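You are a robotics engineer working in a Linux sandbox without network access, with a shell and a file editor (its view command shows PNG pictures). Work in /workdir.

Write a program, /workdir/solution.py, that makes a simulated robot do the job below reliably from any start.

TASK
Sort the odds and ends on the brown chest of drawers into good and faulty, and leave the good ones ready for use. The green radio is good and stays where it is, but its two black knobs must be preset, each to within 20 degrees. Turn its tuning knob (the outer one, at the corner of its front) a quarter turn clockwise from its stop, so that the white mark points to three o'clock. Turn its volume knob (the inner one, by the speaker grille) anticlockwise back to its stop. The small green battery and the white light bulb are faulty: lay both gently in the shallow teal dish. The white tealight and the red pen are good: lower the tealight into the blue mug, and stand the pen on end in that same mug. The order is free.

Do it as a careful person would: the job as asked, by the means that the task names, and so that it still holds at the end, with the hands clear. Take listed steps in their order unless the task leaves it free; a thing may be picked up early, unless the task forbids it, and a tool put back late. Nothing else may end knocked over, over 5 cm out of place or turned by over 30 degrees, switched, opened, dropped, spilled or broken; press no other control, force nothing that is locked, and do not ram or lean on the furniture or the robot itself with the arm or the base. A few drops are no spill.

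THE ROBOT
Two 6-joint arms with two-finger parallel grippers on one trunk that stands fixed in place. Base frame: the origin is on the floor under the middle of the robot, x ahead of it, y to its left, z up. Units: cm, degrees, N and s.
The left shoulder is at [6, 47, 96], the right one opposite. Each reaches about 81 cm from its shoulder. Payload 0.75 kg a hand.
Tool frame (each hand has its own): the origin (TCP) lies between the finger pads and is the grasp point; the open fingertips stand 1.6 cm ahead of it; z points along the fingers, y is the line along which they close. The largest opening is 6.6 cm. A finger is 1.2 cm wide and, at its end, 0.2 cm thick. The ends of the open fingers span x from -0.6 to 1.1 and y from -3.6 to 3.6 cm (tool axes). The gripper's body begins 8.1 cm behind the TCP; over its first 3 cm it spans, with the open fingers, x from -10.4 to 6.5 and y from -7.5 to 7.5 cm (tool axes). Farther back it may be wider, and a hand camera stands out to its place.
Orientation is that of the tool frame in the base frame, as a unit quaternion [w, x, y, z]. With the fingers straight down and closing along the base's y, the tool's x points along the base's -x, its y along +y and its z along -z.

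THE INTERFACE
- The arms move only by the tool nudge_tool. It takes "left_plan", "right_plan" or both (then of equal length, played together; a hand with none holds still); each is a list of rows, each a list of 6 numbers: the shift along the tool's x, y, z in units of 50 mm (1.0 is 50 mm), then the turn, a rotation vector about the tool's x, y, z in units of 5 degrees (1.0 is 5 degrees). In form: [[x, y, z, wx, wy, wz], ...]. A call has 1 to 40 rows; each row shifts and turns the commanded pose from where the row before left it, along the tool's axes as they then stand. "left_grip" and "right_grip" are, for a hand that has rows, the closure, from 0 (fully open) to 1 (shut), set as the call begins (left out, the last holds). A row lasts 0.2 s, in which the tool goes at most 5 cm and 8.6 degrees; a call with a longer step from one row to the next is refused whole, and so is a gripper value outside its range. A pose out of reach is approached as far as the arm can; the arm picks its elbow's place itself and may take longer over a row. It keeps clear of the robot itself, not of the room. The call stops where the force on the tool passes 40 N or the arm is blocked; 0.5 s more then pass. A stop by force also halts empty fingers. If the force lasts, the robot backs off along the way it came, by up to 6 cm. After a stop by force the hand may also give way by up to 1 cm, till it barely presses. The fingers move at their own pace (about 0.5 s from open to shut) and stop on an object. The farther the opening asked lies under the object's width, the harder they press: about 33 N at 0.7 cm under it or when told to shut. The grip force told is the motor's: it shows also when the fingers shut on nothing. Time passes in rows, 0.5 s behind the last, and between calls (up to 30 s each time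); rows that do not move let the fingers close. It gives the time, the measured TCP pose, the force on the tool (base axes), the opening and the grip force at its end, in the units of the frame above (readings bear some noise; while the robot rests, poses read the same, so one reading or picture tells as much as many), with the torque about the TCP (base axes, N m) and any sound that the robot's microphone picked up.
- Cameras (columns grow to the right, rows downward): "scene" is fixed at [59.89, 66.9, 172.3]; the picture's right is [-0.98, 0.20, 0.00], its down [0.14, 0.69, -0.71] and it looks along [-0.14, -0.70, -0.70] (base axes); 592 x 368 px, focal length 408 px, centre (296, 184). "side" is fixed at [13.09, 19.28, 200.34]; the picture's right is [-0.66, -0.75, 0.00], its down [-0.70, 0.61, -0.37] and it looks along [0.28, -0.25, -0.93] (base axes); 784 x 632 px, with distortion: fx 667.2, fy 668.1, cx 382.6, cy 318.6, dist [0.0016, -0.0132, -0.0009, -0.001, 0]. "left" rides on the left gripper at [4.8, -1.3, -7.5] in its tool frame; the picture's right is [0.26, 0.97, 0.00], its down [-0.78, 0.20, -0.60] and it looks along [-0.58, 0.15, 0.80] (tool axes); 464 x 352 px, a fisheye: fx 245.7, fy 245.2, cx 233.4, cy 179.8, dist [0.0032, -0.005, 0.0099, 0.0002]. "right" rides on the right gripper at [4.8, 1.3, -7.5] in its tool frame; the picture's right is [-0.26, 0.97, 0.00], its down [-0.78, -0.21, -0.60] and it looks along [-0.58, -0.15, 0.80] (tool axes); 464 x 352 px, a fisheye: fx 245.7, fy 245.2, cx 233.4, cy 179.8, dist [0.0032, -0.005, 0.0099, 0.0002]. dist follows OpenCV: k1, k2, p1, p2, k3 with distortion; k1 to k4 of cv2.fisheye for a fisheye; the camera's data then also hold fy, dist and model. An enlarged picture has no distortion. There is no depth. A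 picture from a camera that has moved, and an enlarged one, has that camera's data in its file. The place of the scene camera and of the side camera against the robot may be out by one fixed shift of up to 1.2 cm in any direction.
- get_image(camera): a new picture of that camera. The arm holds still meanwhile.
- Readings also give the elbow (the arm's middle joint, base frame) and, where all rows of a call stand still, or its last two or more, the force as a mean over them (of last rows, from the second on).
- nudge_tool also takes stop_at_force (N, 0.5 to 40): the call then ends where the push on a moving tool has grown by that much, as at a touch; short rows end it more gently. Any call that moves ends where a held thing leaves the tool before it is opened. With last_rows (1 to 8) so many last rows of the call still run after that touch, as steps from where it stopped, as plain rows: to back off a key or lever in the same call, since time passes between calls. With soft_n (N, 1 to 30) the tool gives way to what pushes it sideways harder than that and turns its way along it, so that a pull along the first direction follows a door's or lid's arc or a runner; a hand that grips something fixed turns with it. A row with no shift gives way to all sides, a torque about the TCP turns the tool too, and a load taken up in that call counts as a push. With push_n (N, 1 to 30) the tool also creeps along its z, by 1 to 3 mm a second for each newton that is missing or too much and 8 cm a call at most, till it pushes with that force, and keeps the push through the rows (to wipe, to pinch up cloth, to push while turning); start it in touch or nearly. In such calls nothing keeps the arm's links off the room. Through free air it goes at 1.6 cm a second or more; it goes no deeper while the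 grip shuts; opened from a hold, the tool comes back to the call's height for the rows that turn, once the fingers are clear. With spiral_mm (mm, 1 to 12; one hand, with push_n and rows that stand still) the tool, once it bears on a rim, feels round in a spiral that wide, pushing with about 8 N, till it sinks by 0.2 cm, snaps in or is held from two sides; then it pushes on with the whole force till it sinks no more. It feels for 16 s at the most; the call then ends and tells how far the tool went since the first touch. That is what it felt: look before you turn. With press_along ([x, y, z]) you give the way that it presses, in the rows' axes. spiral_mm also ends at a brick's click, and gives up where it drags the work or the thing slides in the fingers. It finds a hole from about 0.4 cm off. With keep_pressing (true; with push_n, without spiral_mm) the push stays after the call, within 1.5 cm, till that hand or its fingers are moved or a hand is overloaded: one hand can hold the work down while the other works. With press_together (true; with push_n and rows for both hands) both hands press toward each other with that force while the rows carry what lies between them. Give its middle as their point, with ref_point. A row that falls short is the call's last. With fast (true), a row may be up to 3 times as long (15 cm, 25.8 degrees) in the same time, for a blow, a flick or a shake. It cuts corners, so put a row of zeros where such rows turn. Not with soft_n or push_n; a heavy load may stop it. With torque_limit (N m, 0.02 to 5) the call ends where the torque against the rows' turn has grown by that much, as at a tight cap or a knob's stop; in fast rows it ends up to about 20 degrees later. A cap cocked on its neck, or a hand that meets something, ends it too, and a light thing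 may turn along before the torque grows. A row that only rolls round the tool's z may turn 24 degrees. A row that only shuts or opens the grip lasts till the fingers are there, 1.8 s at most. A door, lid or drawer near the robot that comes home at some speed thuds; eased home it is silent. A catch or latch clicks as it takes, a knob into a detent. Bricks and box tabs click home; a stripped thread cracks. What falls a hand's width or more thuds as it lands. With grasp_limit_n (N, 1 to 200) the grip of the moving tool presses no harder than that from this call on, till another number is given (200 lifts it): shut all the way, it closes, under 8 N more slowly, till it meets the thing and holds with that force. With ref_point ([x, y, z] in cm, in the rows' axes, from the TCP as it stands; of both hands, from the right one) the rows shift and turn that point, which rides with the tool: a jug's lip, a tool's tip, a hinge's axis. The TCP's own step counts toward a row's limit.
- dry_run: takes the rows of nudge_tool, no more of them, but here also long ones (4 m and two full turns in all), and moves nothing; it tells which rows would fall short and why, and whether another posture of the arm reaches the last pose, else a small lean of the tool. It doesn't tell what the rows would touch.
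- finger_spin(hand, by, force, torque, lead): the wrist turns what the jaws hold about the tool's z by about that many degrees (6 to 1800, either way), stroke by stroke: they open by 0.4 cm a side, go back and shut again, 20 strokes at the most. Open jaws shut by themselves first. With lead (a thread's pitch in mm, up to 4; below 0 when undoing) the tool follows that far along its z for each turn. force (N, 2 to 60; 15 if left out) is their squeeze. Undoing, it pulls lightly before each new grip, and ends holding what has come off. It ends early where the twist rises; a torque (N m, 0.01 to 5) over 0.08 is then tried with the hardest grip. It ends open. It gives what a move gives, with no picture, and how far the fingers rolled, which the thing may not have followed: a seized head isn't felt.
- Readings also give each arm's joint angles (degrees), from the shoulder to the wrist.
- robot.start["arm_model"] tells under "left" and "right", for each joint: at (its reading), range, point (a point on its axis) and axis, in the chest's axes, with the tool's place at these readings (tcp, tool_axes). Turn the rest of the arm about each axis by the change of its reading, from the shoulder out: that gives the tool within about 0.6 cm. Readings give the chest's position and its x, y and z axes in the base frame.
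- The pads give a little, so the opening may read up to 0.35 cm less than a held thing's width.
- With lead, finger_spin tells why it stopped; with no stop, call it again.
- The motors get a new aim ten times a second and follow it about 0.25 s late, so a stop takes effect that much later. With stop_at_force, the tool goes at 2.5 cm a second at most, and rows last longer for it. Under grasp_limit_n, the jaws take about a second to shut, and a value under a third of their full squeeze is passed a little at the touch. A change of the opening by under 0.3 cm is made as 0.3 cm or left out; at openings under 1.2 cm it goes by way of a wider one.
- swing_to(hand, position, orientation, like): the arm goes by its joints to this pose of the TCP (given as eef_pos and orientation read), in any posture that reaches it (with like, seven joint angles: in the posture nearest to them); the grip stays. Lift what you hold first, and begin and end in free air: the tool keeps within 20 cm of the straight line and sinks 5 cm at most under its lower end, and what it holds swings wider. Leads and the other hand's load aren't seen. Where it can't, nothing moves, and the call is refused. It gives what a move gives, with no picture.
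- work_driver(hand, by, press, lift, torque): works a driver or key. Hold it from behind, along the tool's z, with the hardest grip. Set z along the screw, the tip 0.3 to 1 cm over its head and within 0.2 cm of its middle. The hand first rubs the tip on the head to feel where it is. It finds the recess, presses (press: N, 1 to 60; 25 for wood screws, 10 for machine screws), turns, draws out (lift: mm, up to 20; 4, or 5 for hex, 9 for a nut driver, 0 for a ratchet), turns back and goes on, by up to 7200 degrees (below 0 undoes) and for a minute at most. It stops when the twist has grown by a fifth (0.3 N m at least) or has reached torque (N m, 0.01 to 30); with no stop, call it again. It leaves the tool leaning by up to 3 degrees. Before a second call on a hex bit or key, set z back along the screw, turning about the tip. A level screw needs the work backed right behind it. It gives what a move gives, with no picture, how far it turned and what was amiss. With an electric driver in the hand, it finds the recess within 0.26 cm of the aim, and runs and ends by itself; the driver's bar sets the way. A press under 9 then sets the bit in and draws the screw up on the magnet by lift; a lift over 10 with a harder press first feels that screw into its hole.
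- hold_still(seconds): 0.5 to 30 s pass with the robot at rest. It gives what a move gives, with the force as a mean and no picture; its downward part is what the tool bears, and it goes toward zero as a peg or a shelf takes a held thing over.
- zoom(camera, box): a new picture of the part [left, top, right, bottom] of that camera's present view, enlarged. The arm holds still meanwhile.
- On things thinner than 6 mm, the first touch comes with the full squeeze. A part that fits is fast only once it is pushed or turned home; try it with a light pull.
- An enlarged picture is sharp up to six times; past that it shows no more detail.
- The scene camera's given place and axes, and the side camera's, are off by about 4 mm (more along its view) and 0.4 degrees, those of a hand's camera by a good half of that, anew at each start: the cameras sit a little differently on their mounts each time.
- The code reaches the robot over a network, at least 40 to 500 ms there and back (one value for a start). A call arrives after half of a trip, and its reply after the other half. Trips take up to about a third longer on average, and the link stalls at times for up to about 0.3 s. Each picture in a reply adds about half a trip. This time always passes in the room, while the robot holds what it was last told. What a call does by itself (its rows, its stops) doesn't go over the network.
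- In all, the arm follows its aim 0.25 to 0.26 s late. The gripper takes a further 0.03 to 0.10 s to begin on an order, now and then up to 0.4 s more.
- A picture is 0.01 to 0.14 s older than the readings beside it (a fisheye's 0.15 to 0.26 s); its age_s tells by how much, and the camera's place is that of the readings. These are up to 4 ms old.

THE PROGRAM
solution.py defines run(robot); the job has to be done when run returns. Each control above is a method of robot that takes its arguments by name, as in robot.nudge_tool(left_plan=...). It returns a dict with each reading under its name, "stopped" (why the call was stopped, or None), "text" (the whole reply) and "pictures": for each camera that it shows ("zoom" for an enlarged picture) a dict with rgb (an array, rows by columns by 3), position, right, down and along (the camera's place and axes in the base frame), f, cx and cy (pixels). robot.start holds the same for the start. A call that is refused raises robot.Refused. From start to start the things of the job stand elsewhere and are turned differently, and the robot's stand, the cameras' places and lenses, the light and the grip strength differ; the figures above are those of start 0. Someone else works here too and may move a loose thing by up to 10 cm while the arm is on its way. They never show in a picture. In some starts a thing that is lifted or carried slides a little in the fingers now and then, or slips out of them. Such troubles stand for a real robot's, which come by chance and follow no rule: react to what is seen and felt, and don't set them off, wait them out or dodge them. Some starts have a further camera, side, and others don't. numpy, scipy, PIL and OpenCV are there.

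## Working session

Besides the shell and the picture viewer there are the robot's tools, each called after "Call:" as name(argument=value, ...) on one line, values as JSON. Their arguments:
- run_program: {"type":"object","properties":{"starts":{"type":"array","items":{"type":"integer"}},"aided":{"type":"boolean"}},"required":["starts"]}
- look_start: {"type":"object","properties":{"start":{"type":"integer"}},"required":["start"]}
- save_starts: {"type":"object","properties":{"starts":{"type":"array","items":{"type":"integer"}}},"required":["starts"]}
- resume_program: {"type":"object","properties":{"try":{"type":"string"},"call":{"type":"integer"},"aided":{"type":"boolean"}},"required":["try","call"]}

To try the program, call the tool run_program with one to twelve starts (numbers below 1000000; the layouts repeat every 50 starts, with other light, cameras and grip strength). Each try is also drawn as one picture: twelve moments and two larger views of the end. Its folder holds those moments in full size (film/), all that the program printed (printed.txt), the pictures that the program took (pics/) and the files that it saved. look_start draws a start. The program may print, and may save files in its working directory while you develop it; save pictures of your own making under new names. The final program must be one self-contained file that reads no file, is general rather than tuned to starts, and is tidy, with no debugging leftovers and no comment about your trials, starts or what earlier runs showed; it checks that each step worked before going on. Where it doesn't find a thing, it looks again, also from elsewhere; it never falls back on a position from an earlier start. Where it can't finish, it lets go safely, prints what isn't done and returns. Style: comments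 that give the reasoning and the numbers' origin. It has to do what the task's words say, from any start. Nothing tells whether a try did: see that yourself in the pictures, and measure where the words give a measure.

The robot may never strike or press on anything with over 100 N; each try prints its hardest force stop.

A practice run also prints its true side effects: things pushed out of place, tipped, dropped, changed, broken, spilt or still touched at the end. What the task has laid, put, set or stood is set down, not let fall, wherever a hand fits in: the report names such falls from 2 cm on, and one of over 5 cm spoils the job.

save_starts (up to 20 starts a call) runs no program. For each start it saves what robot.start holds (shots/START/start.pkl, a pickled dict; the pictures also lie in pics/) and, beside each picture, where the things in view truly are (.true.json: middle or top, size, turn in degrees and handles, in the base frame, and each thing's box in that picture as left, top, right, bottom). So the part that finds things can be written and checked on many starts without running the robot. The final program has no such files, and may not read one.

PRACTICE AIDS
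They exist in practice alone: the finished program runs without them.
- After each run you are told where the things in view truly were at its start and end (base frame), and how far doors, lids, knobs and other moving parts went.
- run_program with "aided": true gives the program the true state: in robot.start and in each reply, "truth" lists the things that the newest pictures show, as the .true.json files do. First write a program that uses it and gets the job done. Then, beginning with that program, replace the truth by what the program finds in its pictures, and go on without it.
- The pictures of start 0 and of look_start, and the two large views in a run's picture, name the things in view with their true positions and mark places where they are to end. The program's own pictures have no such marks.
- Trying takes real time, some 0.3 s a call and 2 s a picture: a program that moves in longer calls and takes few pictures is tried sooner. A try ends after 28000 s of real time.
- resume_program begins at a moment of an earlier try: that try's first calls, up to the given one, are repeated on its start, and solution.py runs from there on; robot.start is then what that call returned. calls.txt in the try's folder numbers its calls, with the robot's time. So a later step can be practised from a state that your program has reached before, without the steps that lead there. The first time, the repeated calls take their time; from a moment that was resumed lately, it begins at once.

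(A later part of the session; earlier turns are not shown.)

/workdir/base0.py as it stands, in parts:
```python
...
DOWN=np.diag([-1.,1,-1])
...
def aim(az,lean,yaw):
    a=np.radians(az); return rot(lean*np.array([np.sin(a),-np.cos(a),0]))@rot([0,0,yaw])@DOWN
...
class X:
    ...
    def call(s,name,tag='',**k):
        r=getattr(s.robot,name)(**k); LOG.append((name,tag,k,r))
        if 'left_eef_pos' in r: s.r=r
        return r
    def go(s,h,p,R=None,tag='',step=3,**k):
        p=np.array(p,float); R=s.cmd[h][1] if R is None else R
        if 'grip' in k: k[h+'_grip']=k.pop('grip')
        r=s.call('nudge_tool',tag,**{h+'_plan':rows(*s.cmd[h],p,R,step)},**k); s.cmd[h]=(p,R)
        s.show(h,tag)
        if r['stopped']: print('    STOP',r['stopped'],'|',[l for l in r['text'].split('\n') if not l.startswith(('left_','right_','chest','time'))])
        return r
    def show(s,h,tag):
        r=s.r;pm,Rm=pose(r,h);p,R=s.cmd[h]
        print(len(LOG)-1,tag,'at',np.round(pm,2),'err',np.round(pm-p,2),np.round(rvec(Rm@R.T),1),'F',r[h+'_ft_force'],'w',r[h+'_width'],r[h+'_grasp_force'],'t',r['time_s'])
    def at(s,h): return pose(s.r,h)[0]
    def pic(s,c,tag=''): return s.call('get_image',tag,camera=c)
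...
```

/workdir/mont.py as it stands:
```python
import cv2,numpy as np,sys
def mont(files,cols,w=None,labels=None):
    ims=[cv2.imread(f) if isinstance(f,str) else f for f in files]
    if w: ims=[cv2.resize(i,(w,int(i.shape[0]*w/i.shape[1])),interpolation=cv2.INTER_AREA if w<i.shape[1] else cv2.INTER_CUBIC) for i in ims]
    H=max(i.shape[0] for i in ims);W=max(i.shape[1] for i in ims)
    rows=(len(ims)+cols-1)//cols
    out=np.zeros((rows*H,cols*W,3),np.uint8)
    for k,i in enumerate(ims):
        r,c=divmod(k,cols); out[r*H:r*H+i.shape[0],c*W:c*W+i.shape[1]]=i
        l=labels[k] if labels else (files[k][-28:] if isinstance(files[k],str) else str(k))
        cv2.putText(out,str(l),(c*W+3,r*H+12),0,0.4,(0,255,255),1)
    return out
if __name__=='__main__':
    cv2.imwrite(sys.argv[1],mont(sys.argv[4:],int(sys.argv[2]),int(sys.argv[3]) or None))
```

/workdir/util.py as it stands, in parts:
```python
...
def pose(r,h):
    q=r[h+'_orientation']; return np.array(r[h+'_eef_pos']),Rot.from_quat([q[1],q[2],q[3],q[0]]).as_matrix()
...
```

View /workdir/v/a.png

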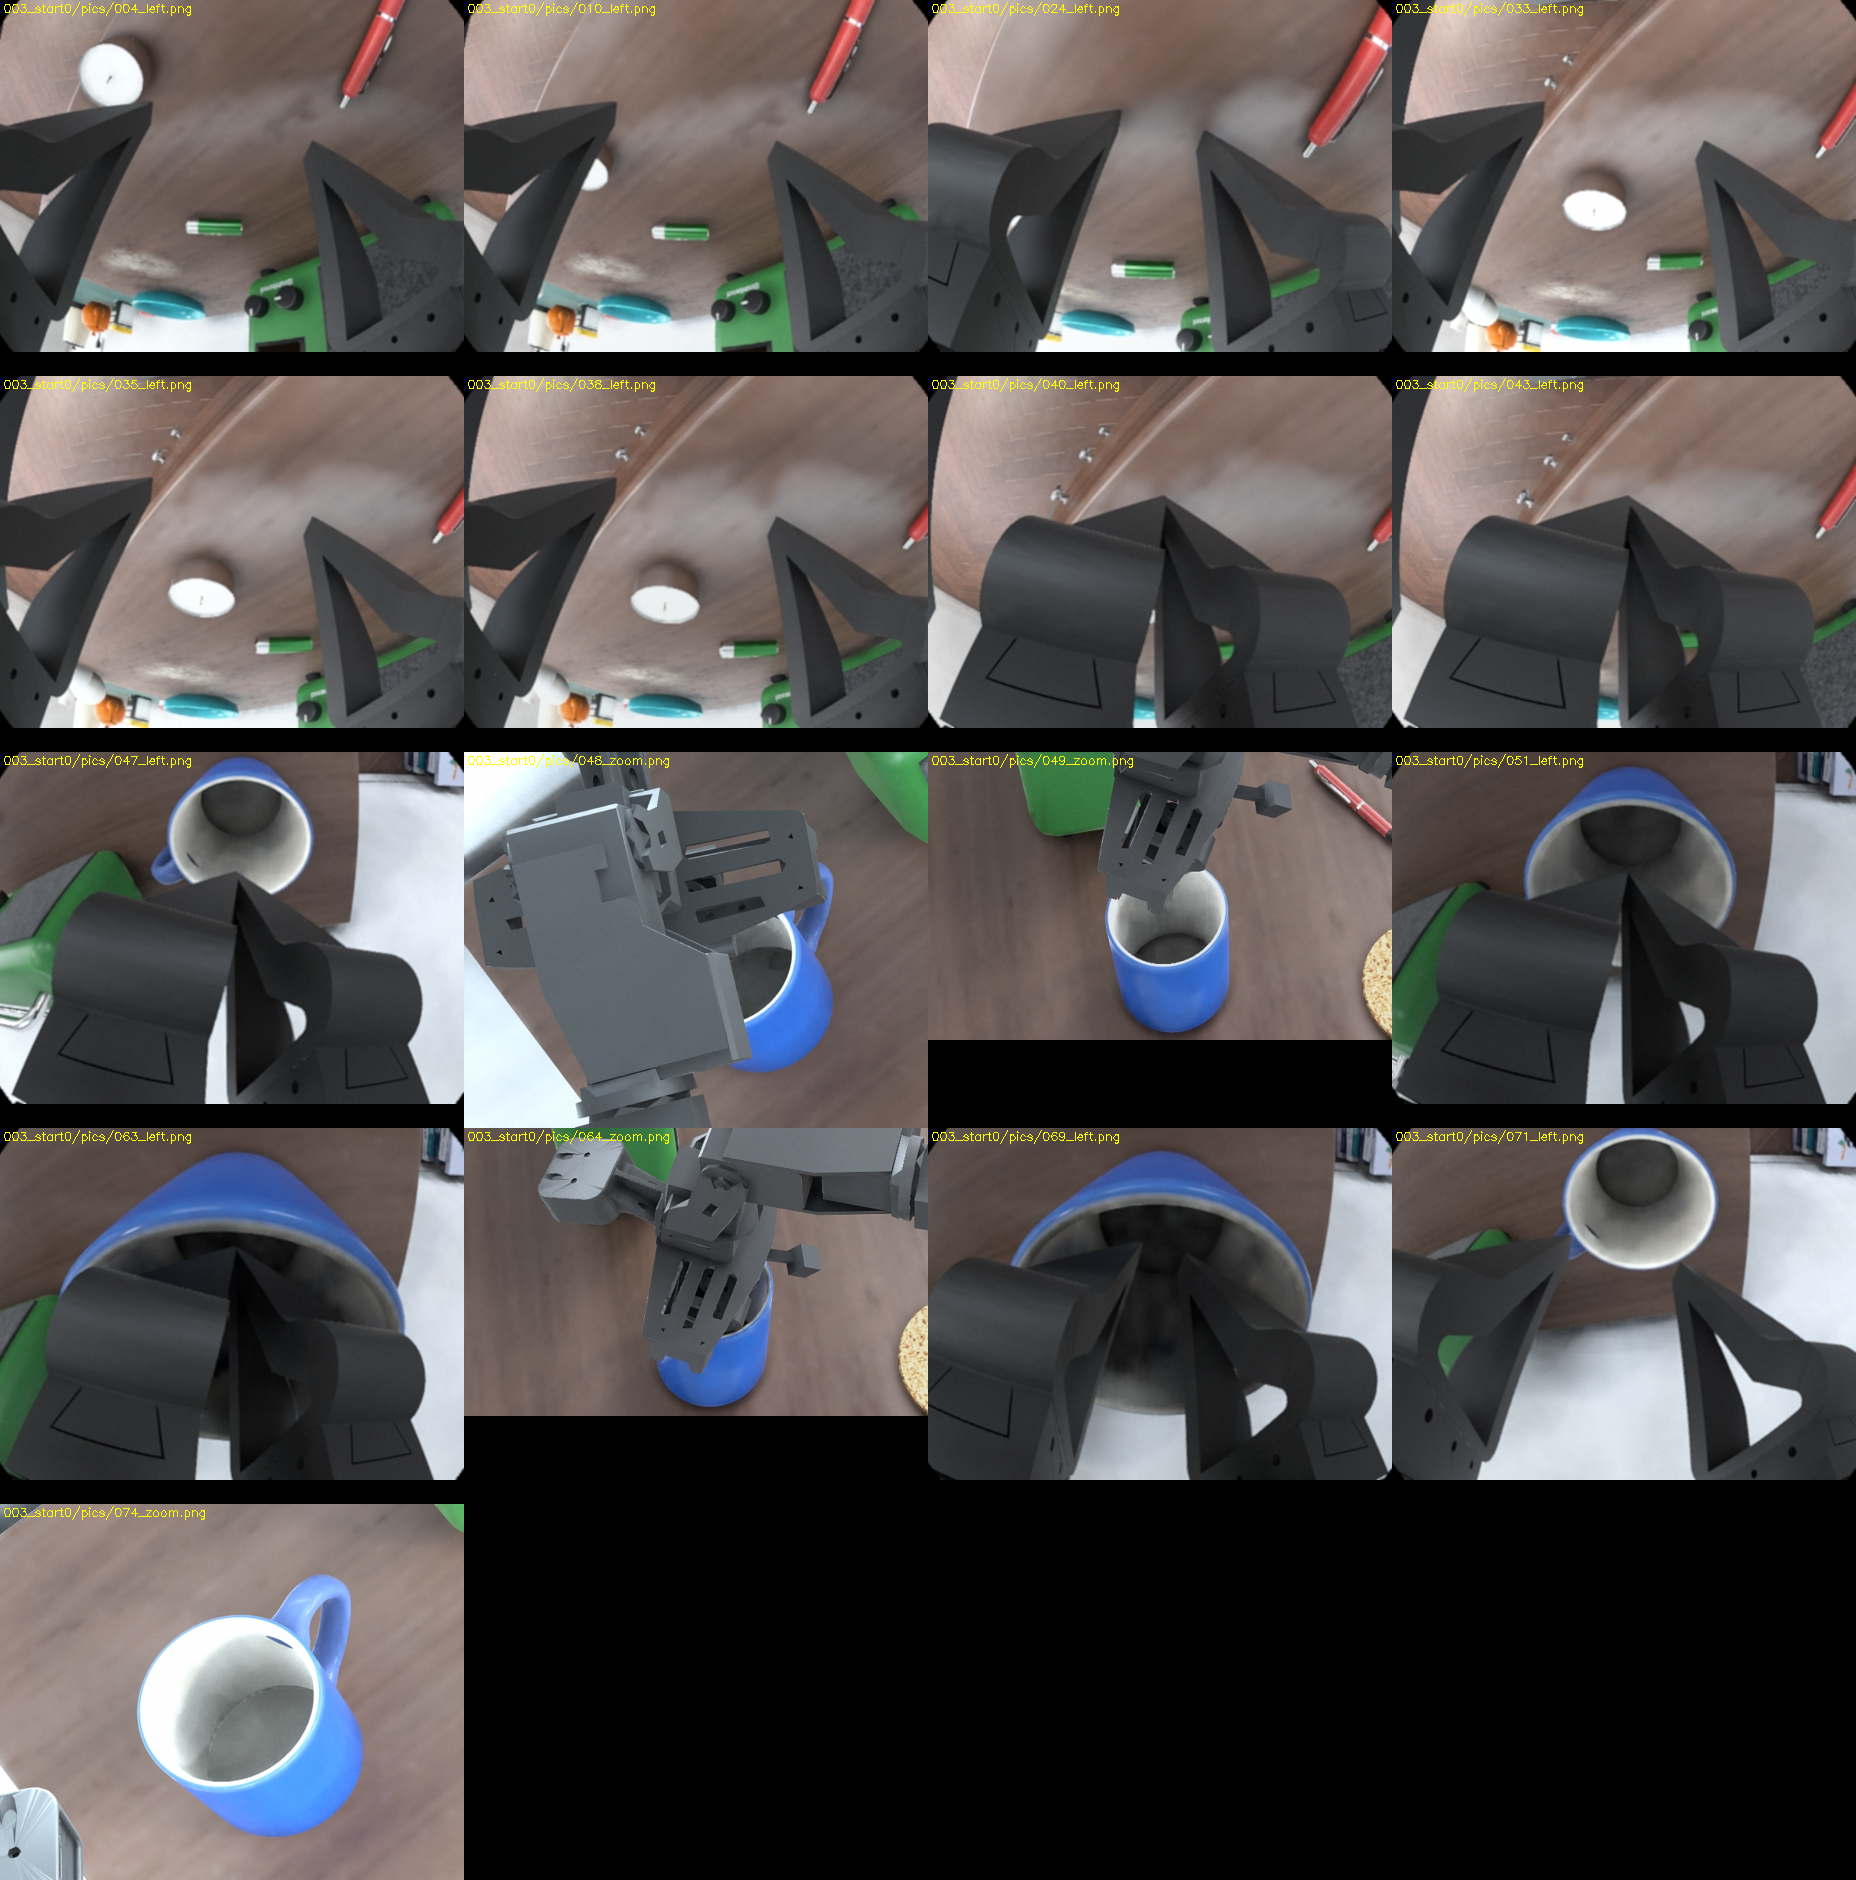

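```bash
cd /workdir; cat > kin0.py <<'E'
import numpy as np
from scipy.spatial.transform import Rotation as Rot
def rot(v): return Rot.from_rotvec(v,degrees=True).as_matrix()
class K:
    def __init__(s,st,h):
        m=st['arm_model'][h];keep=[0,1,3,4,5,6];c=np.array(st['chest position'])
        s.at=np.array(m['at'])[keep];s.pt=np.array(m['point'])[keep]+[0,0,96];s.ax=np.array(m['axis'])[keep];s.ax/=np.linalg.norm(s.ax,axis=1)[:,None]
        s.tcp=np.array(m['tcp'])+[0,0,96];s.R=np.array(m['tool_axes']).T;s.keep=keep
    def fk(s,q):
        R=np.eye(3);t=np.zeros(3);A=[];P=[]
        for i in range(6):
            A.append(R@s.ax[i]);P.append(R@s.pt[i]+t)
            Q=rot(s.ax[i]*(q[i]-s.at[i]));t=t+R@(s.pt[i]-Q@s.pt[i]);R=R@Q
        p=R@s.tcp+t
        J=np.array([np.r_[np.cross(a,p-o)*np.pi/180,a] for a,o in zip(A,P)]).T
        return p,R@s.R,J
    def ik(s,p,R,q):
        q=np.array(q,float)
        for i in range(30):
            a,B,J=s.fk(q);e=np.r_[p-a,Rot.from_matrix(R@B.T).as_rotvec(degrees=True)]
            q+=np.linalg.solve(J.T@J+1e-6*np.eye(6),J.T@e)
        return q
E
cat > t2.py <<'E'
from util import *
from kin0 import *
import sys
L=pickle.load(open(sys.argv[1]+'/log.pkl','rb'));h='left'
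k=K(L[0][3],h);p,R=pose(L[0][3],h);qp=k.at
np.set_printoptions(suppress=True,linewidth=200,precision=2)
for i,(n,tag,a,r) in enumerate(L):
    if n!='nudge_tool': continue
    for row in a.get(h+'_plan',[]):
        p=p+R@np.array(row[:3])*5;R=R@rot(np.array(row[3:])*5)
    q=np.array(r[h+'_joint angles'])[k.keep];pm,Rm=pose(r,h)
    if r['stopped']: p=pm
    f,B,J=k.fk(q);qc=k.ik(p,R,q);qm=k.ik(pm,Rm,q)
    tau=J.T@np.r_[np.array(r[h+'_ft_force'])*180/np.pi/100,r[h+'_moment']]
    print(i,tag[:5],'fk',f-pm,'q',qm.round(0)[[1,2,4]],'dq',(qm-qp).round(1),'err',qm-qc,'tau',tau.round(1));qp=qm
E
python3 t2.py runs/003_start0
```

```text
1 over fk [-0.01 -0.04 -0.04] q [ 36.  29. 106.] dq [ 52.5  37.8 -48.3   0.5   0.5  -6.1] err [ 0.28  0.64 -0.93 -0.85  0.84  0.26] tau [0.1 4.  6.4 0.  5.7 0. ]
2 low fk [-0.03  0.   -0.03] q [39. 59. 73.] dq [  0.1   2.8  29.3  -0.1 -32.6  -0.4] err [ 0.14  0.28 -1.2  -0.89  1.01  0.3 ] tau [ 0.  -3.5 -3.2 -0.  -1.1  0. ]
4 fix fk [ 0.03  0.02 -0.05] q [39. 60. 72.] dq [ 0.1 -0.   1.5 -0.  -1.2  0.1] err [ 0.04  0.46 -0.77 -0.89  0.65  0.21] tau [-0.3 -3.2 -4.2 -0.1 -2.   0. ]
5 fix fk [ 0.04  0.02 -0.02] q [38. 60. 72.] dq [ 0.1 -0.   0.1  0.   0.3  0. ] err [ 0.04  0.41  0.17 -0.84  0.13  0.09] tau [-0.3  3.1  5.9 -0.1  3.7 -0. ]
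6 fix fk [-0.01 -0.01  0.01] q [39. 59. 73.] dq [ 0.   0.1 -1.4  0.1  1.1 -0.1] err [ 0.08  0.09  0.38 -0.77  0.08 -0.07] tau [ 0.   3.4  7.7  0.   5.2 -0. ]
7 fix fk [-0.   -0.01  0.  ] q [39. 59. 73.] dq [ 0.   0.2 -0.2 -0.1  0.1  0. ] err [ 0.17  0.17  0.11 -0.85  0.42  0.04] tau [-0.2  3.5  7.8 -0.1  5.4  0. ]
9 dn fk [-0.    0.03 -0.09] q [40. 61. 69.] dq [-0.   0.7  2.5  0.1 -4.1  0. ] err [ 0.15 -0.09 -0.5  -0.76  0.37  0.16] tau [ 0.1 -3.6 -3.2  0.  -1.   0. ]
10 step fk [-0.01 -0.02 -0.04] q [40. 62. 69.] dq [-0.   0.1  0.6  0.  -0.7 -0. ] err [ 0.12 -0.16 -0.37 -0.76  0.31  0.13] tau [ 0.1 -4.2 -3.8 -0.  -1.2 -0. ]
11 step fk [ 0.01 -0.   -0.04] q [40. 62. 68.] dq [ 0.   0.2  0.4 -0.  -0.6  0. ] err [ 0.14 -0.15 -0.41 -0.77  0.34  0.17] tau [ 0.2 -3.3 -3.1  0.  -1.   0. ]
12 step fk [-0.    0.02 -0.05] q [40. 62. 67.] dq [ 0.   0.3  0.3  0.  -0.6 -0. ] err [ 0.14 -0.09 -0.46 -0.77  0.33  0.18] tau [ 0.2 -3.  -2.7  0.  -0.8 -0. ]
13 step fk [-0.01  0.02 -0.05] q [40. 63. 67.] dq [ 0.   0.3  0.3 -0.  -0.7  0. ] err [ 0.16 -0.02 -0.54 -0.83  0.24  0.22] tau [ 0.3 -4.  -3.7  0.  -1.2  0. ]
14 step fk [ 0.   -0.01  0.  ] q [41. 63. 66.] dq [-0.   0.2  0.5 -0.  -0.5 -0. ] err [ 0.15 -0.07 -0.37 -0.85  0.37  0.23] tau [-0.2 -2.7 -1.6 -0.1 -0.   0. ]
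15 step fk [ 0.02  0.02 -0.05] q [41. 64. 65.] dq [ 0.   0.1  0.4  0.  -0.8  0. ] err [ 0.17 -0.21 -0.31 -0.84  0.2   0.26] tau [-0.  -3.7 -3.3 -0.1 -1.  -0. ]
16 step fk [-0.02 -0.01 -0.05] q [41. 64. 65.] dq [-0.   0.1 -0.   0.  -0.  -0.2] err [ 0.16 -0.39 -0.69 -0.82  0.76  0.09] tau [ 0.  -9.4 -8.4  0.1 -2.8 -0.1]
17 step fk [-0.03 -0.   -0.01] q [41. 64. 65.] dq [-0.  -0.1  0.2  0.1 -0.2 -0.2] err [ 0.12 -0.74 -0.83 -0.75  1.1  -0.06] tau [ -0.2 -10.8  -8.4   0.1  -2.1  -0.1]
18 step fk [-0.03  0.   -0.06] q [40. 64. 64.] dq [ 0.  -0.3  0.7 -0.1 -0.8  0.2] err [ 0.15 -1.35 -0.45 -0.85  0.85  0.11] tau [ -0.4 -12.2  -8.8   0.1  -1.8  -0.1]
19 step fk [-0.01 -0.03  0.05] q [40. 65. 64.] dq [-0.  -0.1  0.2  0.1 -0.3 -0.2] err [ 0.13 -1.73 -0.52 -0.77  1.16 -0.09] tau [  0.3 -13.2  -8.4   0.3  -1.   -0.2]
21 up fk [-0.01 -0.02 -0.  ] q [40. 61. 72.] dq [-0.1 -0.  -4.1  0.   7.7  0.2] err [ 0.25  1.93  0.84 -0.71 -0.26  0.15] tau [0.7 5.  4.1 0.2 1.2 0. ]
22 pre fk [ 0.03  0.04 -0.03] q [40. 61. 70.] dq [-0.   0.   0.5 -0.  -1.8 -0. ] err [ 0.24  1.36 -0.5  -0.76  0.42  0.19] tau [ 0.5 -2.2 -5.5  0.2 -3.7  0. ]
23 touch fk [ 0.02  0.01 -0.04] q [40. 64. 66.] dq [-0.1  0.1  3.1  0.1 -4.  -0.2] err [ 0.23  0.38 -0.75 -0.73  0.88  0.18] tau [0.1 3.3 6.4 0.  3.8 0. ]
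24 rest fk [-0.    0.04 -0.07] q [40. 64. 66.] dq [-0.   0.1 -0.2  0.1  0.2 -0.1] err [ 0.21  0.45 -0.93 -0.67  1.1   0.04] tau [-0.2 -0.7 -1.3 -0.1 -0.7  0. ]
25 up fk [ 0.01  0.03 -0.07] q [40. 60. 73.] dq [ 0.1  0.  -4.2 -0.2  6.3  0.2] err [ 0.27  2.4  -0.86 -0.78  1.11  0.11] tau [ 0.1  5.   3.6 -0.   0.7  0. ]
26 over  fk [-0.06  0.01 -0.06] q [40. 60. 73.] dq [ 6.7 -0.2 -0.3 -1.2  0.2  7. ] err [ 0.04  2.6  -1.75 -0.69  1.63 -0.14] tau [-0.1  1.8 -1.8  0.  -2.6 -0. ]
28 over  fk [-0.01 -0.02 -0.  ] q [40. 62. 70.] dq [ 0.1 -0.1  2.1 -0.1 -2.8  0.1] err [ 0.1   1.63 -1.98 -0.75  2.07 -0.05] tau [-0.4 -2.6 -6.  -0.1 -3.9  0. ]
30 at t fk [0.05 0.02 0.02] q [40. 63. 68.] dq [ 0.1  0.   1.3 -0.1 -2.1  0. ] err [ 0.15  0.91 -2.09 -0.81  2.13 -0.01] tau [-0.3 -2.8 -4.6 -0.1 -2.6 -0. ]
32 grip fk [ 0.05  0.04 -0.01] q [40. 63. 68.] dq [ 0.  -0.   0.4 -0.  -0.4  0. ] err [ 0.16  0.86 -1.65 -0.82  1.74  0.01] tau [ 0.3 -0.1 -0.6  0.1 -0.5  0. ]
34 lift fk [ 0.05  0.02 -0.04] q [40. 60. 73.] dq [-0.  -0.1 -3.   0.1  5.   0.1] err [ 0.12  2.4  -0.92 -0.74  1.43  0.11] tau [-0.2  5.3  4.  -0.   0.9  0. ]
36 lift fk [-0.05 -0.    0.03] q [ 53.  13. 104.] dq [ -3.1  12.9 -47.1   0.4  31.9  -3.5] err [ 0.66  2.86 -5.67 -0.98  3.35  0.07] tau [ 0.2  0.2  1.3 -0.   2.1  0.1]
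37 over  fk [-0.02 -0.03 -0.01] q [46. 27. 97.] dq [-30.6  -6.5  13.7   0.   -7.6   3.2] err [ 0.52 -1.13  1.59 -0.34 -0.26 -0.06] tau [0.2 4.9 7.  0.1 6.3 0. ]
41 over  fk [0.02 0.03 0.07] q [46. 37. 89.] dq [ 0.   0.   9.9 -0.3 -7.7  0.4] err [ 0.54  2.4  -0.97 -0.68  0.96  0.38] tau [ 0.2 -3.7 -8.5  0.1 -7.8 -0. ]
43 step fk [-0.01  0.01 -0.05] q [46. 38. 88.] dq [ 0.  -0.3  1.3 -0.  -1.1  0. ] err [ 0.55  2.34 -1.09 -0.71  1.03  0.4 ] tau [-0.2 -3.1 -5.2 -0.2 -4.   0. ]
44 step fk [ 0.01 -0.01 -0.  ] q [46. 39. 87.] dq [-0.   0.1  1.2  0.1 -1.  -0.1] err [ 0.51  2.61 -1.26 -0.64  1.16  0.27] tau [ 0.1 -4.1 -6.1 -0.1 -4.5  0. ]
45 step fk [ 0.01 -0.02 -0.02] q [46. 41. 86.] dq [-0.  -0.   1.3  0.  -1.1  0.1] err [ 0.49  2.77 -1.25 -0.6   1.21  0.38] tau [ 0.5 -3.5 -6.1  0.  -4.7 -0. ]
46 step fk [-0.02  0.   -0.01] q [46. 42. 85.] dq [ 0.   0.1  1.5 -0.1 -1.3  0. ] err [ 0.52  2.97 -0.96 -0.66  0.96  0.42] tau [-0.4 -3.4 -6.7 -0.3 -5.3 -0. ]
47 step fk [-0.03 -0.    0.02] q [46. 43. 84.] dq [-0.  -0.1  0.9 -0.  -0.8  0. ] err [ 0.51  2.99 -1.18 -0.66  1.17  0.43] tau [ 0.7 -3.9 -6.9  0.1 -5.2 -0. ]
48 step fk [ 0.   -0.04  0.05] q [46. 45. 82.] dq [-0.  -0.1  1.7  0.  -1.5 -0. ] err [ 0.49  2.92 -0.54 -0.63  0.71  0.41] tau [ 0.  -3.9 -8.   0.  -6.3 -0. ]
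49 step fk [ 0.01  0.   -0.02] q [46. 45. 82.] dq [-0.   0.1  0.6  0.1 -0.7 -0.1] err [ 0.48  3.05 -0.98 -0.51  0.99  0.3 ] tau [-0.9 -4.7 -8.5 -0.3 -6.2  0. ]
50 step fk [-0.03 -0.03 -0.01] q [46. 46. 81.] dq [-0.1 -0.2  0.8  0.  -1.  -0.1] err [ 0.42  2.85 -1.1  -0.47  0.96  0.24] tau [-0.1 -5.  -8.3 -0.  -5.8 -0. ]
51 step fk [-0.02 -0.04  0.02] q [45. 47. 80.] dq [-0.  -0.5  1.  -0.  -1.   0.1] err [ 0.42  2.34 -0.99 -0.47  0.89  0.35] tau [ 0.1 -6.4 -9.3  0.  -6.  -0. ]
54 back fk [0.04 0.03 0.06] q [45. 46. 82.] dq [ 0.  -0.2 -1.3 -0.1  2.2 -0. ] err [ 0.43  2.16  0.6  -0.54  0.2   0.35] tau [-0.7  4.6  5.6 -0.2  3.3 -0. ]
55 open fk [-0.   -0.05  0.05] q [45. 46. 82.] dq [ 0.  -0.1 -0.2 -0.2  0.   0. ] err [ 0.44  2.08  0.35 -0.73  0.22  0.38] tau [-0.7  1.6  0.6 -0.2 -0.4 -0. ]
57 up fk [0.05 0.04 0.04] q [ 52.  16. 103.] dq [  0.1   7.1 -29.3   0.1  21.1  -0.1] err [ 0.51 -1.21  6.51 -0.66 -3.73  0.32] tau [-0.7 -0.2  1.1 -0.2  2.1  0. ]
59 away fk [ 0.04  0.04 -0.01] q [-3. 87. 89.] dq [ -5.5 -55.7  70.5   0.7 -14.3  -5.4] err [ 1.45  2.    1.56 -1.11 -1.59  1.23] tau [ 0.4 -0.7 -5.3  0.1 -3.8  0. ]
```

```bash
cd /workdir; cat > kin1.py <<'E'
def Rz(a): return rot([0,0,a])
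def Ry(a): return rot([0,a,0])
class Kin:
    def __init__(s,h):
        s.sh=np.array([6,47 if h=='left' else -47,96.]);s.L1=30.585;s.L2=30.0;s.L3=20.0;s.k=11.23
    def fk(s,q):
        A=Rz(q[0]);F=A@Ry(q[1]+q[2]);R=F@Rz(q[3])@Ry(q[4])@Rz(q[5])
        return s.sh+s.L1*(A@Ry(q[1]+s.k))[:,2]+s.L2*F[:,2]+s.L3*R[:,2],R
    def ik(s,p,R):
        w=p-s.L3*R[:,2]-s.sh;az=np.degrees(np.arctan2(w[1],w[0]));d=np.linalg.norm(w)
        c=(d*d-s.L1**2-s.L2**2)/(2*s.L1*s.L2)
        if c>1: return None
        e=np.arccos(c);up=np.degrees(np.arctan2(np.hypot(w[0],w[1]),w[2])-np.arctan2(s.L2*np.sin(e),s.L1+s.L2*c))
        F=Rz(az)@Ry(up+np.degrees(e));W=F.T@R
        return np.r_[az,up-s.k,np.degrees(e)+s.k,np.degrees([np.arctan2(W[1,2],W[0,2]),np.arccos(W[2,2]),np.arctan2(W[2,1],-W[2,0])])]
E
cat > e3.py <<'E'
def main(x):
    rng=np.random.default_rng(int(abs(x.at('left')[0])*100))
    x.pic('scene')
    for h,sg in(('left',1),('right',-1)):
        x.go(h,[28,sg*47,114],DOWN,'park')
    x.pic('side');x.pic('scene')
    for h,sg in(('left',1),('right',-1)):
        k=Kin(h);n=0
        while n<14:
            p=np.array([rng.uniform(32,46),sg*rng.uniform(-5,36),rng.uniform(102,109)])
            az=np.degrees(np.arctan2(p[1]-47*sg,p[0]-6))
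            R=aim(az+rng.uniform(-30,30),rng.uniform(0,25),az+rng.uniform(-50,50))
            if n>10: R=aim(rng.uniform(-10,10),rng.uniform(45,60),rng.uniform(-20,20));p[2]=104;p[1]=sg*rng.uniform(0,12)
            q=k.ik(p,R)
            if q is None or q[2]<42 or q[4]>118: continue
            n+=1
            x.go(h,p,R,'big'); x.pic(h)
            q=q+rng.choice([-1,1],6)*[1,3.5,3,2,2,2]
            x.go(h,*k.fk(q),'small')
            if n%5==0: x.call('hold_still',seconds=4);x.show(h,'held')
        x.go(h,[28,sg*47,114],DOWN,'park')
E
cat base0.py kin1.py e3.py > solution.py
```

```text
(no output)
```

Call:
run_program(starts=[1,4,7], aided=true)

```text
start 1: the program ran to its end; ended at 124 s after 95 calls; force stops 0; side effects: none; picture: runs/004_start1/film.png
truly, at the start (base frame, cm): radio tuning knob middle [53.1, 2.1, 91.6], turned to 0.0 degrees (shut 0.0, open 270.0); radio volume knob middle [53.1, 6.8, 91.6], turned to 90.0 degrees (shut 0.0, open 270.0); aa battery middle [41.3, 0.9, 86.7], turned 63.0 degrees; teal dish middle [50.7, -22.4, 87.6], turned -97.0 degrees; light bulb middle [32.6, -17.4, 88.9], turned 148.0 degrees; tealight middle [34.1, 0.6, 86.8], turned -9.0 degrees; mug middle [40.0, 26.5, 90.7], turned -16.0 degrees; pen middle [35.6, 12.1, 86.5], turned 136.0 degrees; mug top [38.3, 27.0, 86.7], turned -16.0 degrees; radio middle [58.2, 12.0, 95.6], turned -90.0 degrees; coaster middle [36.0, 41.0, 86.3], turned 0.0 degrees
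truly, at the end (base frame, cm): radio tuning knob middle [53.1, 2.1, 91.6], turned to 0.0 degrees (shut 0.0, open 270.0); radio volume knob middle [53.1, 6.8, 91.6], turned to 90.0 degrees (shut 0.0, open 270.0); aa battery middle [41.3, 0.9, 86.7], turned 63.0 degrees; teal dish middle [50.7, -22.4, 87.6], turned -97.0 degrees; light bulb middle [32.6, -17.4, 88.9], turned 148.0 degrees; tealight middle [34.1, 0.6, 86.8], turned -9.0 degrees; mug middle [40.0, 26.5, 90.7], turned -16.0 degrees; pen middle [35.6, 12.1, 86.5], turned 136.0 degrees; mug top [38.3, 27.0, 86.7], turned -16.0 degrees; coaster middle [36.0, 41.0, 86.3], turned 0.0 degrees; teaspoon middle [40.0, -48.0, 80.7], turned 10.0 degrees
truly, parts that move: radio tuning knob turns from 0 (shut) to 270 (open) degrees: 0 at the start, 0 to 0 on the way, 0 at the end; radio volume knob turns from 0 (shut) to 270 (open) degrees: 90 at the start, 90 to 90 on the way, 90 at the end; dial turns from 0 (shut) to 355 (open) degrees: 0 at the start, 0 to 0 on the way, 0 at the end; top chest drawer slides from 0 (shut) to 333 (open) mm: 0 at the start, 0 to 0 on the way, 0 at the end
9 0.0 t 82.9
65 small at [ 38.41 -35.05 110.73] err [ 0.15 -0.11 -0.96] [ 0.3  1.7 -0. ] F [0.5, 1.9, -8.9] w 6.59 0.1 t 84.2
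66 held at [ 38.44 -35.05 110.95] err [ 0.18 -0.11 -0.74] [0.4 1.4 0.1] F [3.2, 2.0, -4.5] w 6.59 0.1 t 88.9
67 big at [ 41.94 -24.45 107.42] err [-0.21 -0.35  0.18] [0.7 0.1 0.1] F [-13.1, -8.8, -10.4] w 6.59 0.0 t 91.1
69 small at [ 42.2  -22.8  110.63] err [ 0.28 -0.28 -1.33] [-1.1  2.  -0.1] F [1.7, -0.4, -6.4] w 6.59 0.0 t 92.5
70 big at [ 41.92 -20.72 102.94] err [-0.04 -0.09  0.75] [ 1.1 -0.2 -0.4] F [3.6, 1.3, 6.6] w 6.59 0.1 t 94.1
72 small at [ 43.15 -19.57 101.64] err [-0.56 -0.22  0.21] [ 0.   0.3 -0.2] F [-14.4, -9.7, -5.1] w 6.59 0.2 t 95.2
73 big at [ 35.04 -26.87 103.82] err [ 0.24  0.35 -0.31] [ 0.3  0.6 -0.5] F [11.9, 9.4, 3.8] w 6.59 0.0 t 96.8
75 small at [ 33.5  -27.77 100.99] err [0.05 0.3  0.75] [ 1.4 -1.   0.4] F [1.3, 1.1, 6.1] w 6.59 0.1 t 98.1
76 big at [ 39.28 -33.03 103.3 ] err [-0.67  0.12  0.01] [ 0.7  0.7 -0.1] F [-12.8, -4.6, -6.2] w 6.59 0.0 t 99.3
78 small at [ 40.48 -32.76 102.7 ] err [-0.34  0.01  0.09] [0.6 0.1 0.5] F [-14.1, -4.4, -8.1] w 6.59 0.1 t 100.4
79 big at [ 32.84 -33.49 105.95] err [ 0.35 -0.03 -0.36] [0.1 0.2 0.2] F [14.2, 5.4, 5.3] w 6.59 0.1 t 102.2
81 small at [ 30.84 -34.53 106.27] err [ 0.37  0.21 -0.24] [ 0.9  0.5 -0.5] F [13.5, 5.8, 3.8] w 6.59 0.2 t 103.3
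82 held at [ 30.67 -34.61 106.23] err [ 0.2   0.13 -0.28] [ 0.7  0.8 -0.3] F [9.5, 4.6, 3.2] w 6.59 0.0 t 108.0
83 big at [ 41.78 -31.24 105.25] err [-0.69  0.01  0.11] [ 0.3  0.5 -0.3] F [-14.9, -5.5, -7.1] w 6.59 0.0 t 109.6
85 small at [ 41.4  -30.38 105.26] err [ 0.35 -0.01 -0.69] [-0.1  1.4 -0.5] F [17.6, 7.0, 7.3] w 6.59 0.0 t 110.7
86 big at [ 36.47  -2.59 104.38] err [ 0.08 -0.23  0.38] [ 0.4  0.6 -0. ] F [-5.9, -19.9, -6.6] w 6.59 0.0 t 113.3
88 small at [ 36.58  -2.94 106.53] err [-0.08  0.38 -1.83] [-2.1  0.3  0.4] F [-0.6, -2.2, -9.3] w 6.59 0.0 t 114.6
89 big at [ 39.17  -8.25 102.98] err [-0.1   0.39 -1.02] [-0.9  0.8 -0.3] F [8.1, 21.5, 2.2] w 6.59 0.1 t 116.5
91 small at [ 38.5   -7.04 106.82] err [ 0.12  0.   -1.53] [-1.9  0.8 -0.7] F [-0.7, -2.2, -7.7] w 6.59 0.0 t 117.8
92 big at [ 34.76  -4.57 105.01] err [ 0.23 -0.24  1.01] [ 0.7 -0.6 -0.1] F [1.7, 2.5, 6.1] w 6.59 0.0 t 119.0
94 small at [ 34.63  -4.97 106.82] err [-0.23  0.21 -1.45] [-2.1  0.2  0.2] F [-1.0, -0.9, -8.7] w 6.59 0.0 t 120.2
95 park at [ 27.64 -47.09 113.85] err [-0.36 -0.09 -0.15] [ 0.9 -0.3  0.1] F [-9.0, 1.3, -11.8] w 6.59 0.1 t 123.9

start 4: the program ran to its end; ended at 122 s after 95 calls; force stops 0; side effects: none; picture: runs/004_start4/film.png
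truly, at the start (base frame, cm): radio tuning knob middle [58.1, -7.9, 91.6], turned to 0.0 degrees (shut 0.0, open 270.0); radio volume knob middle [58.1, -3.2, 91.6], turned to 90.0 degrees (shut 0.0, open 270.0); aa battery middle [53.7, -12.2, 86.7], turned -144.0 degrees; teal dish middle [60.0, -28.6, 87.6], turned 104.0 degrees; light bulb middle [39.9, -32.5, 88.9], turned 163.0 degrees; tealight middle [39.6, -10.1, 86.8], turned -148.0 degrees; mug middle [58.0, 20.9, 90.7], turned -176.0 degrees; pen middle [44.9, 16.9, 86.5], turned 41.0 degrees; coaster middle [41.0, 31.0, 86.3], turned 0.0 degrees; radio middle [63.2, 2.0, 95.6], turned -90.0 degrees
truly, at the end (base frame, cm): radio tuning knob middle [58.1, -7.9, 91.6], turned to 0.0 degrees (shut 0.0, open 270.0); radio volume knob middle [58.1, -3.2, 91.6], turned to 90.0 degrees (shut 0.0, open 270.0); aa battery middle [53.7, -12.2, 86.7], turned -144.0 degrees; teal dish middle [60.0, -28.6, 87.6], turned 104.0 degrees; light bulb middle [39.9, -32.5, 88.9], turned 163.0 degrees; tealight middle [39.6, -10.1, 86.8], turned -148.0 degrees; mug middle [58.0, 20.9, 90.7], turned -176.0 degrees; pen middle [44.9, 16.9, 86.5], turned 41.0 degrees; mug top [59.8, 21.0, 86.7], turned -176.0 degrees; coaster middle [41.0, 31.0, 86.3], turned 0.0 degrees; teaspoon middle [45.0, -58.0, 80.7], turned 10.0 degrees
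truly, parts that move: radio tuning knob turns from 0 (shut) to 270 (open) degrees: 0 at the start, 0 to 0 on the way, 0 at the end; radio volume knob turns from 0 (shut) to 270 (open) degrees: 90 at the start, 90 to 90 on the way, 90 at the end; top chest drawer slides from 0 (shut) to 333 (open) mm: 0 at the start, 0 to 0 on the way, 0 at the end; second chest drawer slides from 0 (shut) to 333 (open) mm: 0 at the start, 0 to 0 on the way, 0 at the end; dial turns from 0 (shut) to 355 (open) degrees: 0 at the start, 0 to 0 on the way, 0 at the end
.0] w 6.61 0.1 t 80.7
65 small at [ 46.89 -23.91 106.1 ] err [-0.11 -0.01 -1.5 ] [-0.7  2.7 -0.1] F [-1.1, 1.1, -6.9] w 6.61 0.0 t 82.0
66 held at [ 47.03 -23.89 106.42] err [ 0.03  0.01 -1.18] [-0.3  1.9  0.1] F [8.2, 4.6, 0.1] w 6.61 0.2 t 86.6
67 big at [ 41.01 -28.39 104.98] err [ 0.19  0.05 -0.48] [ 0.3  1.3 -0.6] F [13.6, 7.1, 6.5] w 6.61 0.0 t 87.8
69 small at [ 41.94 -29.13 104.84] err [-0.41 -0.02  0.02] [0.8 0.  0.3] F [-11.5, -6.8, -8.0] w 6.61 0.1 t 88.9
70 big at [ 38.23 -10.26 107.49] err [ 0.2  -0.24  0.18] [-0.  -0.3  0.1] F [-13.6, -16.8, -12.2] w 6.61 0.2 t 90.9
72 small at [ 38.75  -9.71 110.58] err [ 0.29  0.07 -1.51] [-1.8  1.5  0.2] F [0.4, 0.7, -5.8] w 6.61 0.1 t 92.2
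73 big at [ 36.15 -23.52 104.04] err [-0.02  0.39 -0.36] [-0.1  0.8 -0. ] F [10.0, 9.0, 5.4] w 6.61 0.1 t 94.0
75 small at [ 34.54 -23.96 100.84] err [0.34 0.05 0.86] [ 1.  -1.2  0.2] F [2.2, 0.6, 4.3] w 6.61 0.0 t 95.2
76 big at [ 38.64 -24.18 105.8 ] err [-0.3  -0.16  0.14] [ 0.5 -0.3  0.6] F [-10.7, -7.5, -7.3] w 6.61 0.1 t 96.5
78 small at [ 39.71 -23.6  109.25] err [ 0.07 -0.21 -1.  ] [-1.   1.8  0. ] F [2.6, 1.3, -5.3] w 6.61 0.0 t 97.8
79 big at [ 42.5  -35.49 105.38] err [ 0.11  0.05 -0.25] [0.2 0.6 0.1] F [10.6, 3.2, 6.1] w 6.61 0.1 t 99.5
81 small at [ 41.72 -35.82 105.64] err [ 0.28 -0.   -0.67] [0.2 0.9 0. ] F [13.8, 4.1, 6.8] w 6.61 0.1 t 100.5
82 held at [ 41.63 -35.82 105.6 ] err [ 0.19 -0.   -0.71] [ 0.3  1.  -0.1] F [10.6, 3.4, 3.3] w 6.61 0.0 t 105.1
83 big at [ 34.39 -21.92 103.38] err [-0.13 -0.3   0.5 ] [ 0.5 -0.1 -0.4] F [-1.2, -1.7, 4.4] w 6.61 0.0 t 107.8
85 small at [ 32.65 -21.69  99.38] err [0.3  0.06 0.7 ] [ 0.9 -1.3  0.2] F [2.6, 0.3, 4.2] w 6.61 0.1 t 109.0
86 big at [ 33.49  -8.51 104.1 ] err [-0.04 -0.25  0.1 ] [ 0.1 -0.1  0.2] F [-4.6, -15.9, -5.0] w 6.61 0.0 t 112.3
88 small at [ 33.44  -6.9  107.49] err [-0.01  0.02 -1.62] [-2.2  0.7 -0.2] F [0.0, -0.3, -7.1] w 6.61 0.0 t 113.6
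89 big at [ 35.98  -9.36 103.22] err [-0.06  0.19 -0.78] [-1.1  0.  -0.2] F [5.6, 16.1, 1.4] w 6.61 0.1 t 114.8
91 small at [ 37.41  -9.56 103.37] err [-0.35 -0.13  0.01] [0.6 0.  0.1] F [-5.9, -13.9, -4.8] w 6.61 0.0 t 115.9
92 big at [ 40.21  -5.7  104.  ] err [-0.23 -0.34  0.  ] [-0.5 -0.1  0.1] F [-8.3, -13.2, -3.7] w 6.61 0.1 t 117.0
94 small at [ 41.65  -5.09 108.01] err [ 0.02  0.16 -1.93] [-1.7  1.3 -0.4] F [-1.6, 0.3, -6.6] w 6.61 0.1 t 118.4
95 park at [ 28.15 -46.91 113.53] err [ 0.15  0.09 -0.47] [1.1 0.3 0.3] F [-4.7, 0.2, -10.1] w 6.61 0.0 t 122.1

start 7: the program ran to its end; ended at 120 s after 95 calls; force stops 0; side effects: none; picture: runs/004_start7/film.png
truly, at the start (base frame, cm): radio tuning knob middle [53.1, -2.9, 91.6], turned to 0.0 degrees (shut 0.0, open 270.0); radio volume knob middle [53.1, 1.8, 91.6], turned to 90.0 degrees (shut 0.0, open 270.0); aa battery middle [34.4, -23.9, 86.7], turned 16.0 degrees; teal dish middle [56.1, -21.3, 87.6], turned 132.0 degrees; light bulb middle [33.4, -33.3, 88.9], turned -25.0 degrees; tealight middle [39.1, 6.9, 86.8], turned 162.0 degrees; mug middle [48.3, 28.5, 90.7], turned -114.0 degrees; pen middle [43.8, 13.9, 86.5], turned 0.0 degrees; mug top [49.0, 30.1, 86.7], turned -114.0 degrees; radio middle [58.2, 7.0, 95.6], turned -90.0 degrees; coaster middle [36.0, 36.0, 86.3], turned 0.0 degrees; top chest drawer middle [42.9, 3.0, 73.2], slid to 0.0 (shut 0.0, open 33.3)
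truly, at the end (base frame, cm): radio tuning knob middle [53.1, -2.9, 91.6], turned to 0.0 degrees (shut 0.0, open 270.0); radio volume knob middle [53.1, 1.8, 91.6], turned to 90.0 degrees (shut 0.0, open 270.0); aa battery middle [34.4, -23.9, 86.7], turned 16.0 degrees; teal dish middle [56.1, -21.3, 87.6], turned 132.0 degrees; light bulb middle [33.4, -33.3, 88.9], turned -25.0 degrees; tealight middle [39.1, 6.9, 86.8], turned 162.0 degrees; mug middle [48.3, 28.5, 90.7], turned -114.0 degrees; pen middle [43.8, 13.9, 86.5], turned 0.0 degrees; mug top [49.0, 30.1, 86.7], turned -114.0 degrees; coaster middle [36.0, 36.0, 86.3], turned 0.0 degrees; teaspoon middle [40.0, -53.0, 80.7], turned 10.0 degrees; dial middle [62.0, -52.0, 84.8], turned to 0.0 degrees (shut 0.0, open 355.0)
truly, parts that move: radio tuning knob turns from 0 (shut) to 270 (open) degrees: 0 at the start, 0 to 0 on the way, 0 at the end; radio volume knob turns from 0 (shut) to 270 (open) degrees: 90 at the start, 90 to 90 on the way, 90 at the end; top chest drawer slides from 0 (shut) to 333 (open) mm: 0 at the start, 0 to 0 on the way, 0 at the end; dial turns from 0 (shut) to 355 (open) degrees: 0 at the start, 0 to 0 on the way, 0 at the end
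.8
65 small at [ 39.11 -13.44 100.81] err [-0.13  0.    0.83] [ 0.7 -0.6 -0.3] F [1.7, 1.7, 6.2] w 6.59 0.0 t 80.0
66 held at [ 39.13 -13.49 100.57] err [-0.11 -0.05  0.59] [ 0.5 -0.3 -0.3] F [-0.9, 0.3, 4.8] w 6.59 0.1 t 84.5
67 big at [ 35.52 -22.5  107.82] err [ 0.28  0.07 -0.32] [-0.3  0.8  0.2] F [9.9, 9.5, 7.0] w 6.59 0.0 t 86.1
69 small at [ 35.88 -22.26 111.72] err [ 0.24 -0.17 -1.2 ] [-1.   1.7  0.1] F [1.1, 0.3, -6.6] w 6.59 0.0 t 87.3
70 big at [ 36.81  -7.89 108.39] err [ 0.04 -0.42  0.35] [-0.  -0.4  0.1] F [-11.2, -15.1, -10.8] w 6.59 0.0 t 89.1
72 small at [ 37.24  -7.12 106.91] err [-0.21 -0.2   0.27] [ 0.4 -0.1 -0.2] F [-13.5, -15.4, -10.8] w 6.59 0.1 t 90.0
73 big at [ 45.43 -32.52 104.52] err [ 0.13  0.23 -0.56] [ 0.8  1.1 -0.5] F [12.7, 4.7, 2.7] w 6.59 0.1 t 92.6
75 small at [ 46.82 -32.15 104.35] err [-0.56 -0.23  0.27] [ 0.9  0.7 -0.5] F [-16.0, -6.7, -7.1] w 6.59 0.1 t 93.6
76 big at [ 43.69 -21.63 107.56] err [-0.1  -0.39  0.45] [0.4 0.1 0.1] F [-16.5, -10.4, -11.2] w 6.59 0.1 t 95.0
78 small at [ 46.03 -21.53 106.25] err [-0.41 -0.22  0.3 ] [ 0.2  1.  -0.4] F [-17.3, -9.6, -8.6] w 6.59 0.1 t 95.9
79 big at [ 34.78 -19.12 102.01] err [ 0.32  0.07 -0.58] [-0.5  1.1 -0.8] F [13.2, 12.9, 4.9] w 6.59 0.0 t 98.7
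81 small at [ 35.64 -17.91 101.99] err [-0.43 -0.31  0.2 ] [-0.3  0.3  0.4] F [-10.9, -10.6, -5.2] w 6.59 0.0 t 99.7
82 held at [ 35.78 -17.78 102.04] err [-0.29 -0.18  0.25] [0.  0.2 0.3] F [-8.8, -9.0, -3.4] w 6.59 0.0 t 104.2
83 big at [ 43.95 -25.07 106.01] err [-0.27  0.12 -1.38] [-0.6  2.  -0. ] F [-1.0, 0.4, -7.4] w 6.59 0.2 t 105.8
85 small at [ 41.98 -24.86 107.39] err [ 0.51  0.21 -0.67] [ 0.1  0.7 -0.5] F [16.1, 9.0, 5.8] w 6.59 0.1 t 106.8
86 big at [ 33.71  -8.58 104.34] err [-0.01 -0.39  0.34] [0.4 0.2 0.1] F [-4.2, -15.7, -5.0] w 6.59 0.0 t 109.6
88 small at [ 33.87  -6.08 103.77] err [-0.08 -0.5   0.27] [ 0.1  0.3 -0.9] F [-5.4, -15.3, -3.4] w 6.59 0.1 t 110.5
89 big at [ 36.2   -8.42 103.22] err [ 0.02  0.34 -0.78] [-1.4  0.5  0.1] F [5.9, 19.1, 2.7] w 6.59 0.0 t 112.0
91 small at [ 34.97  -8.26 100.03] err [0.21 0.02 1.08] [ 0.9 -0.5 -0.2] F [0.8, 2.0, 6.4] w 6.59 0.2 t 113.2
92 big at [ 45.49  -6.91 104.01] err [-0.32 -0.36  0.01] [ 0.3  0.6 -0.6] F [-10.3, -16.9, -2.7] w 6.59 0.0 t 114.8
94 small at [ 47.22  -6.82 103.17] err [-0.3  -0.03  0.11] [0.1 0.3 0.2] F [-10.7, -17.1, -2.3] w 6.59 0.0 t 115.8
95 park at [ 28.09 -47.18 113.35] err [ 0.09 -0.18 -0.65] [1.  1.1 0.2] F [0.9, 0.6, -9.3] w 6.59 0.0 t 119.6
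```

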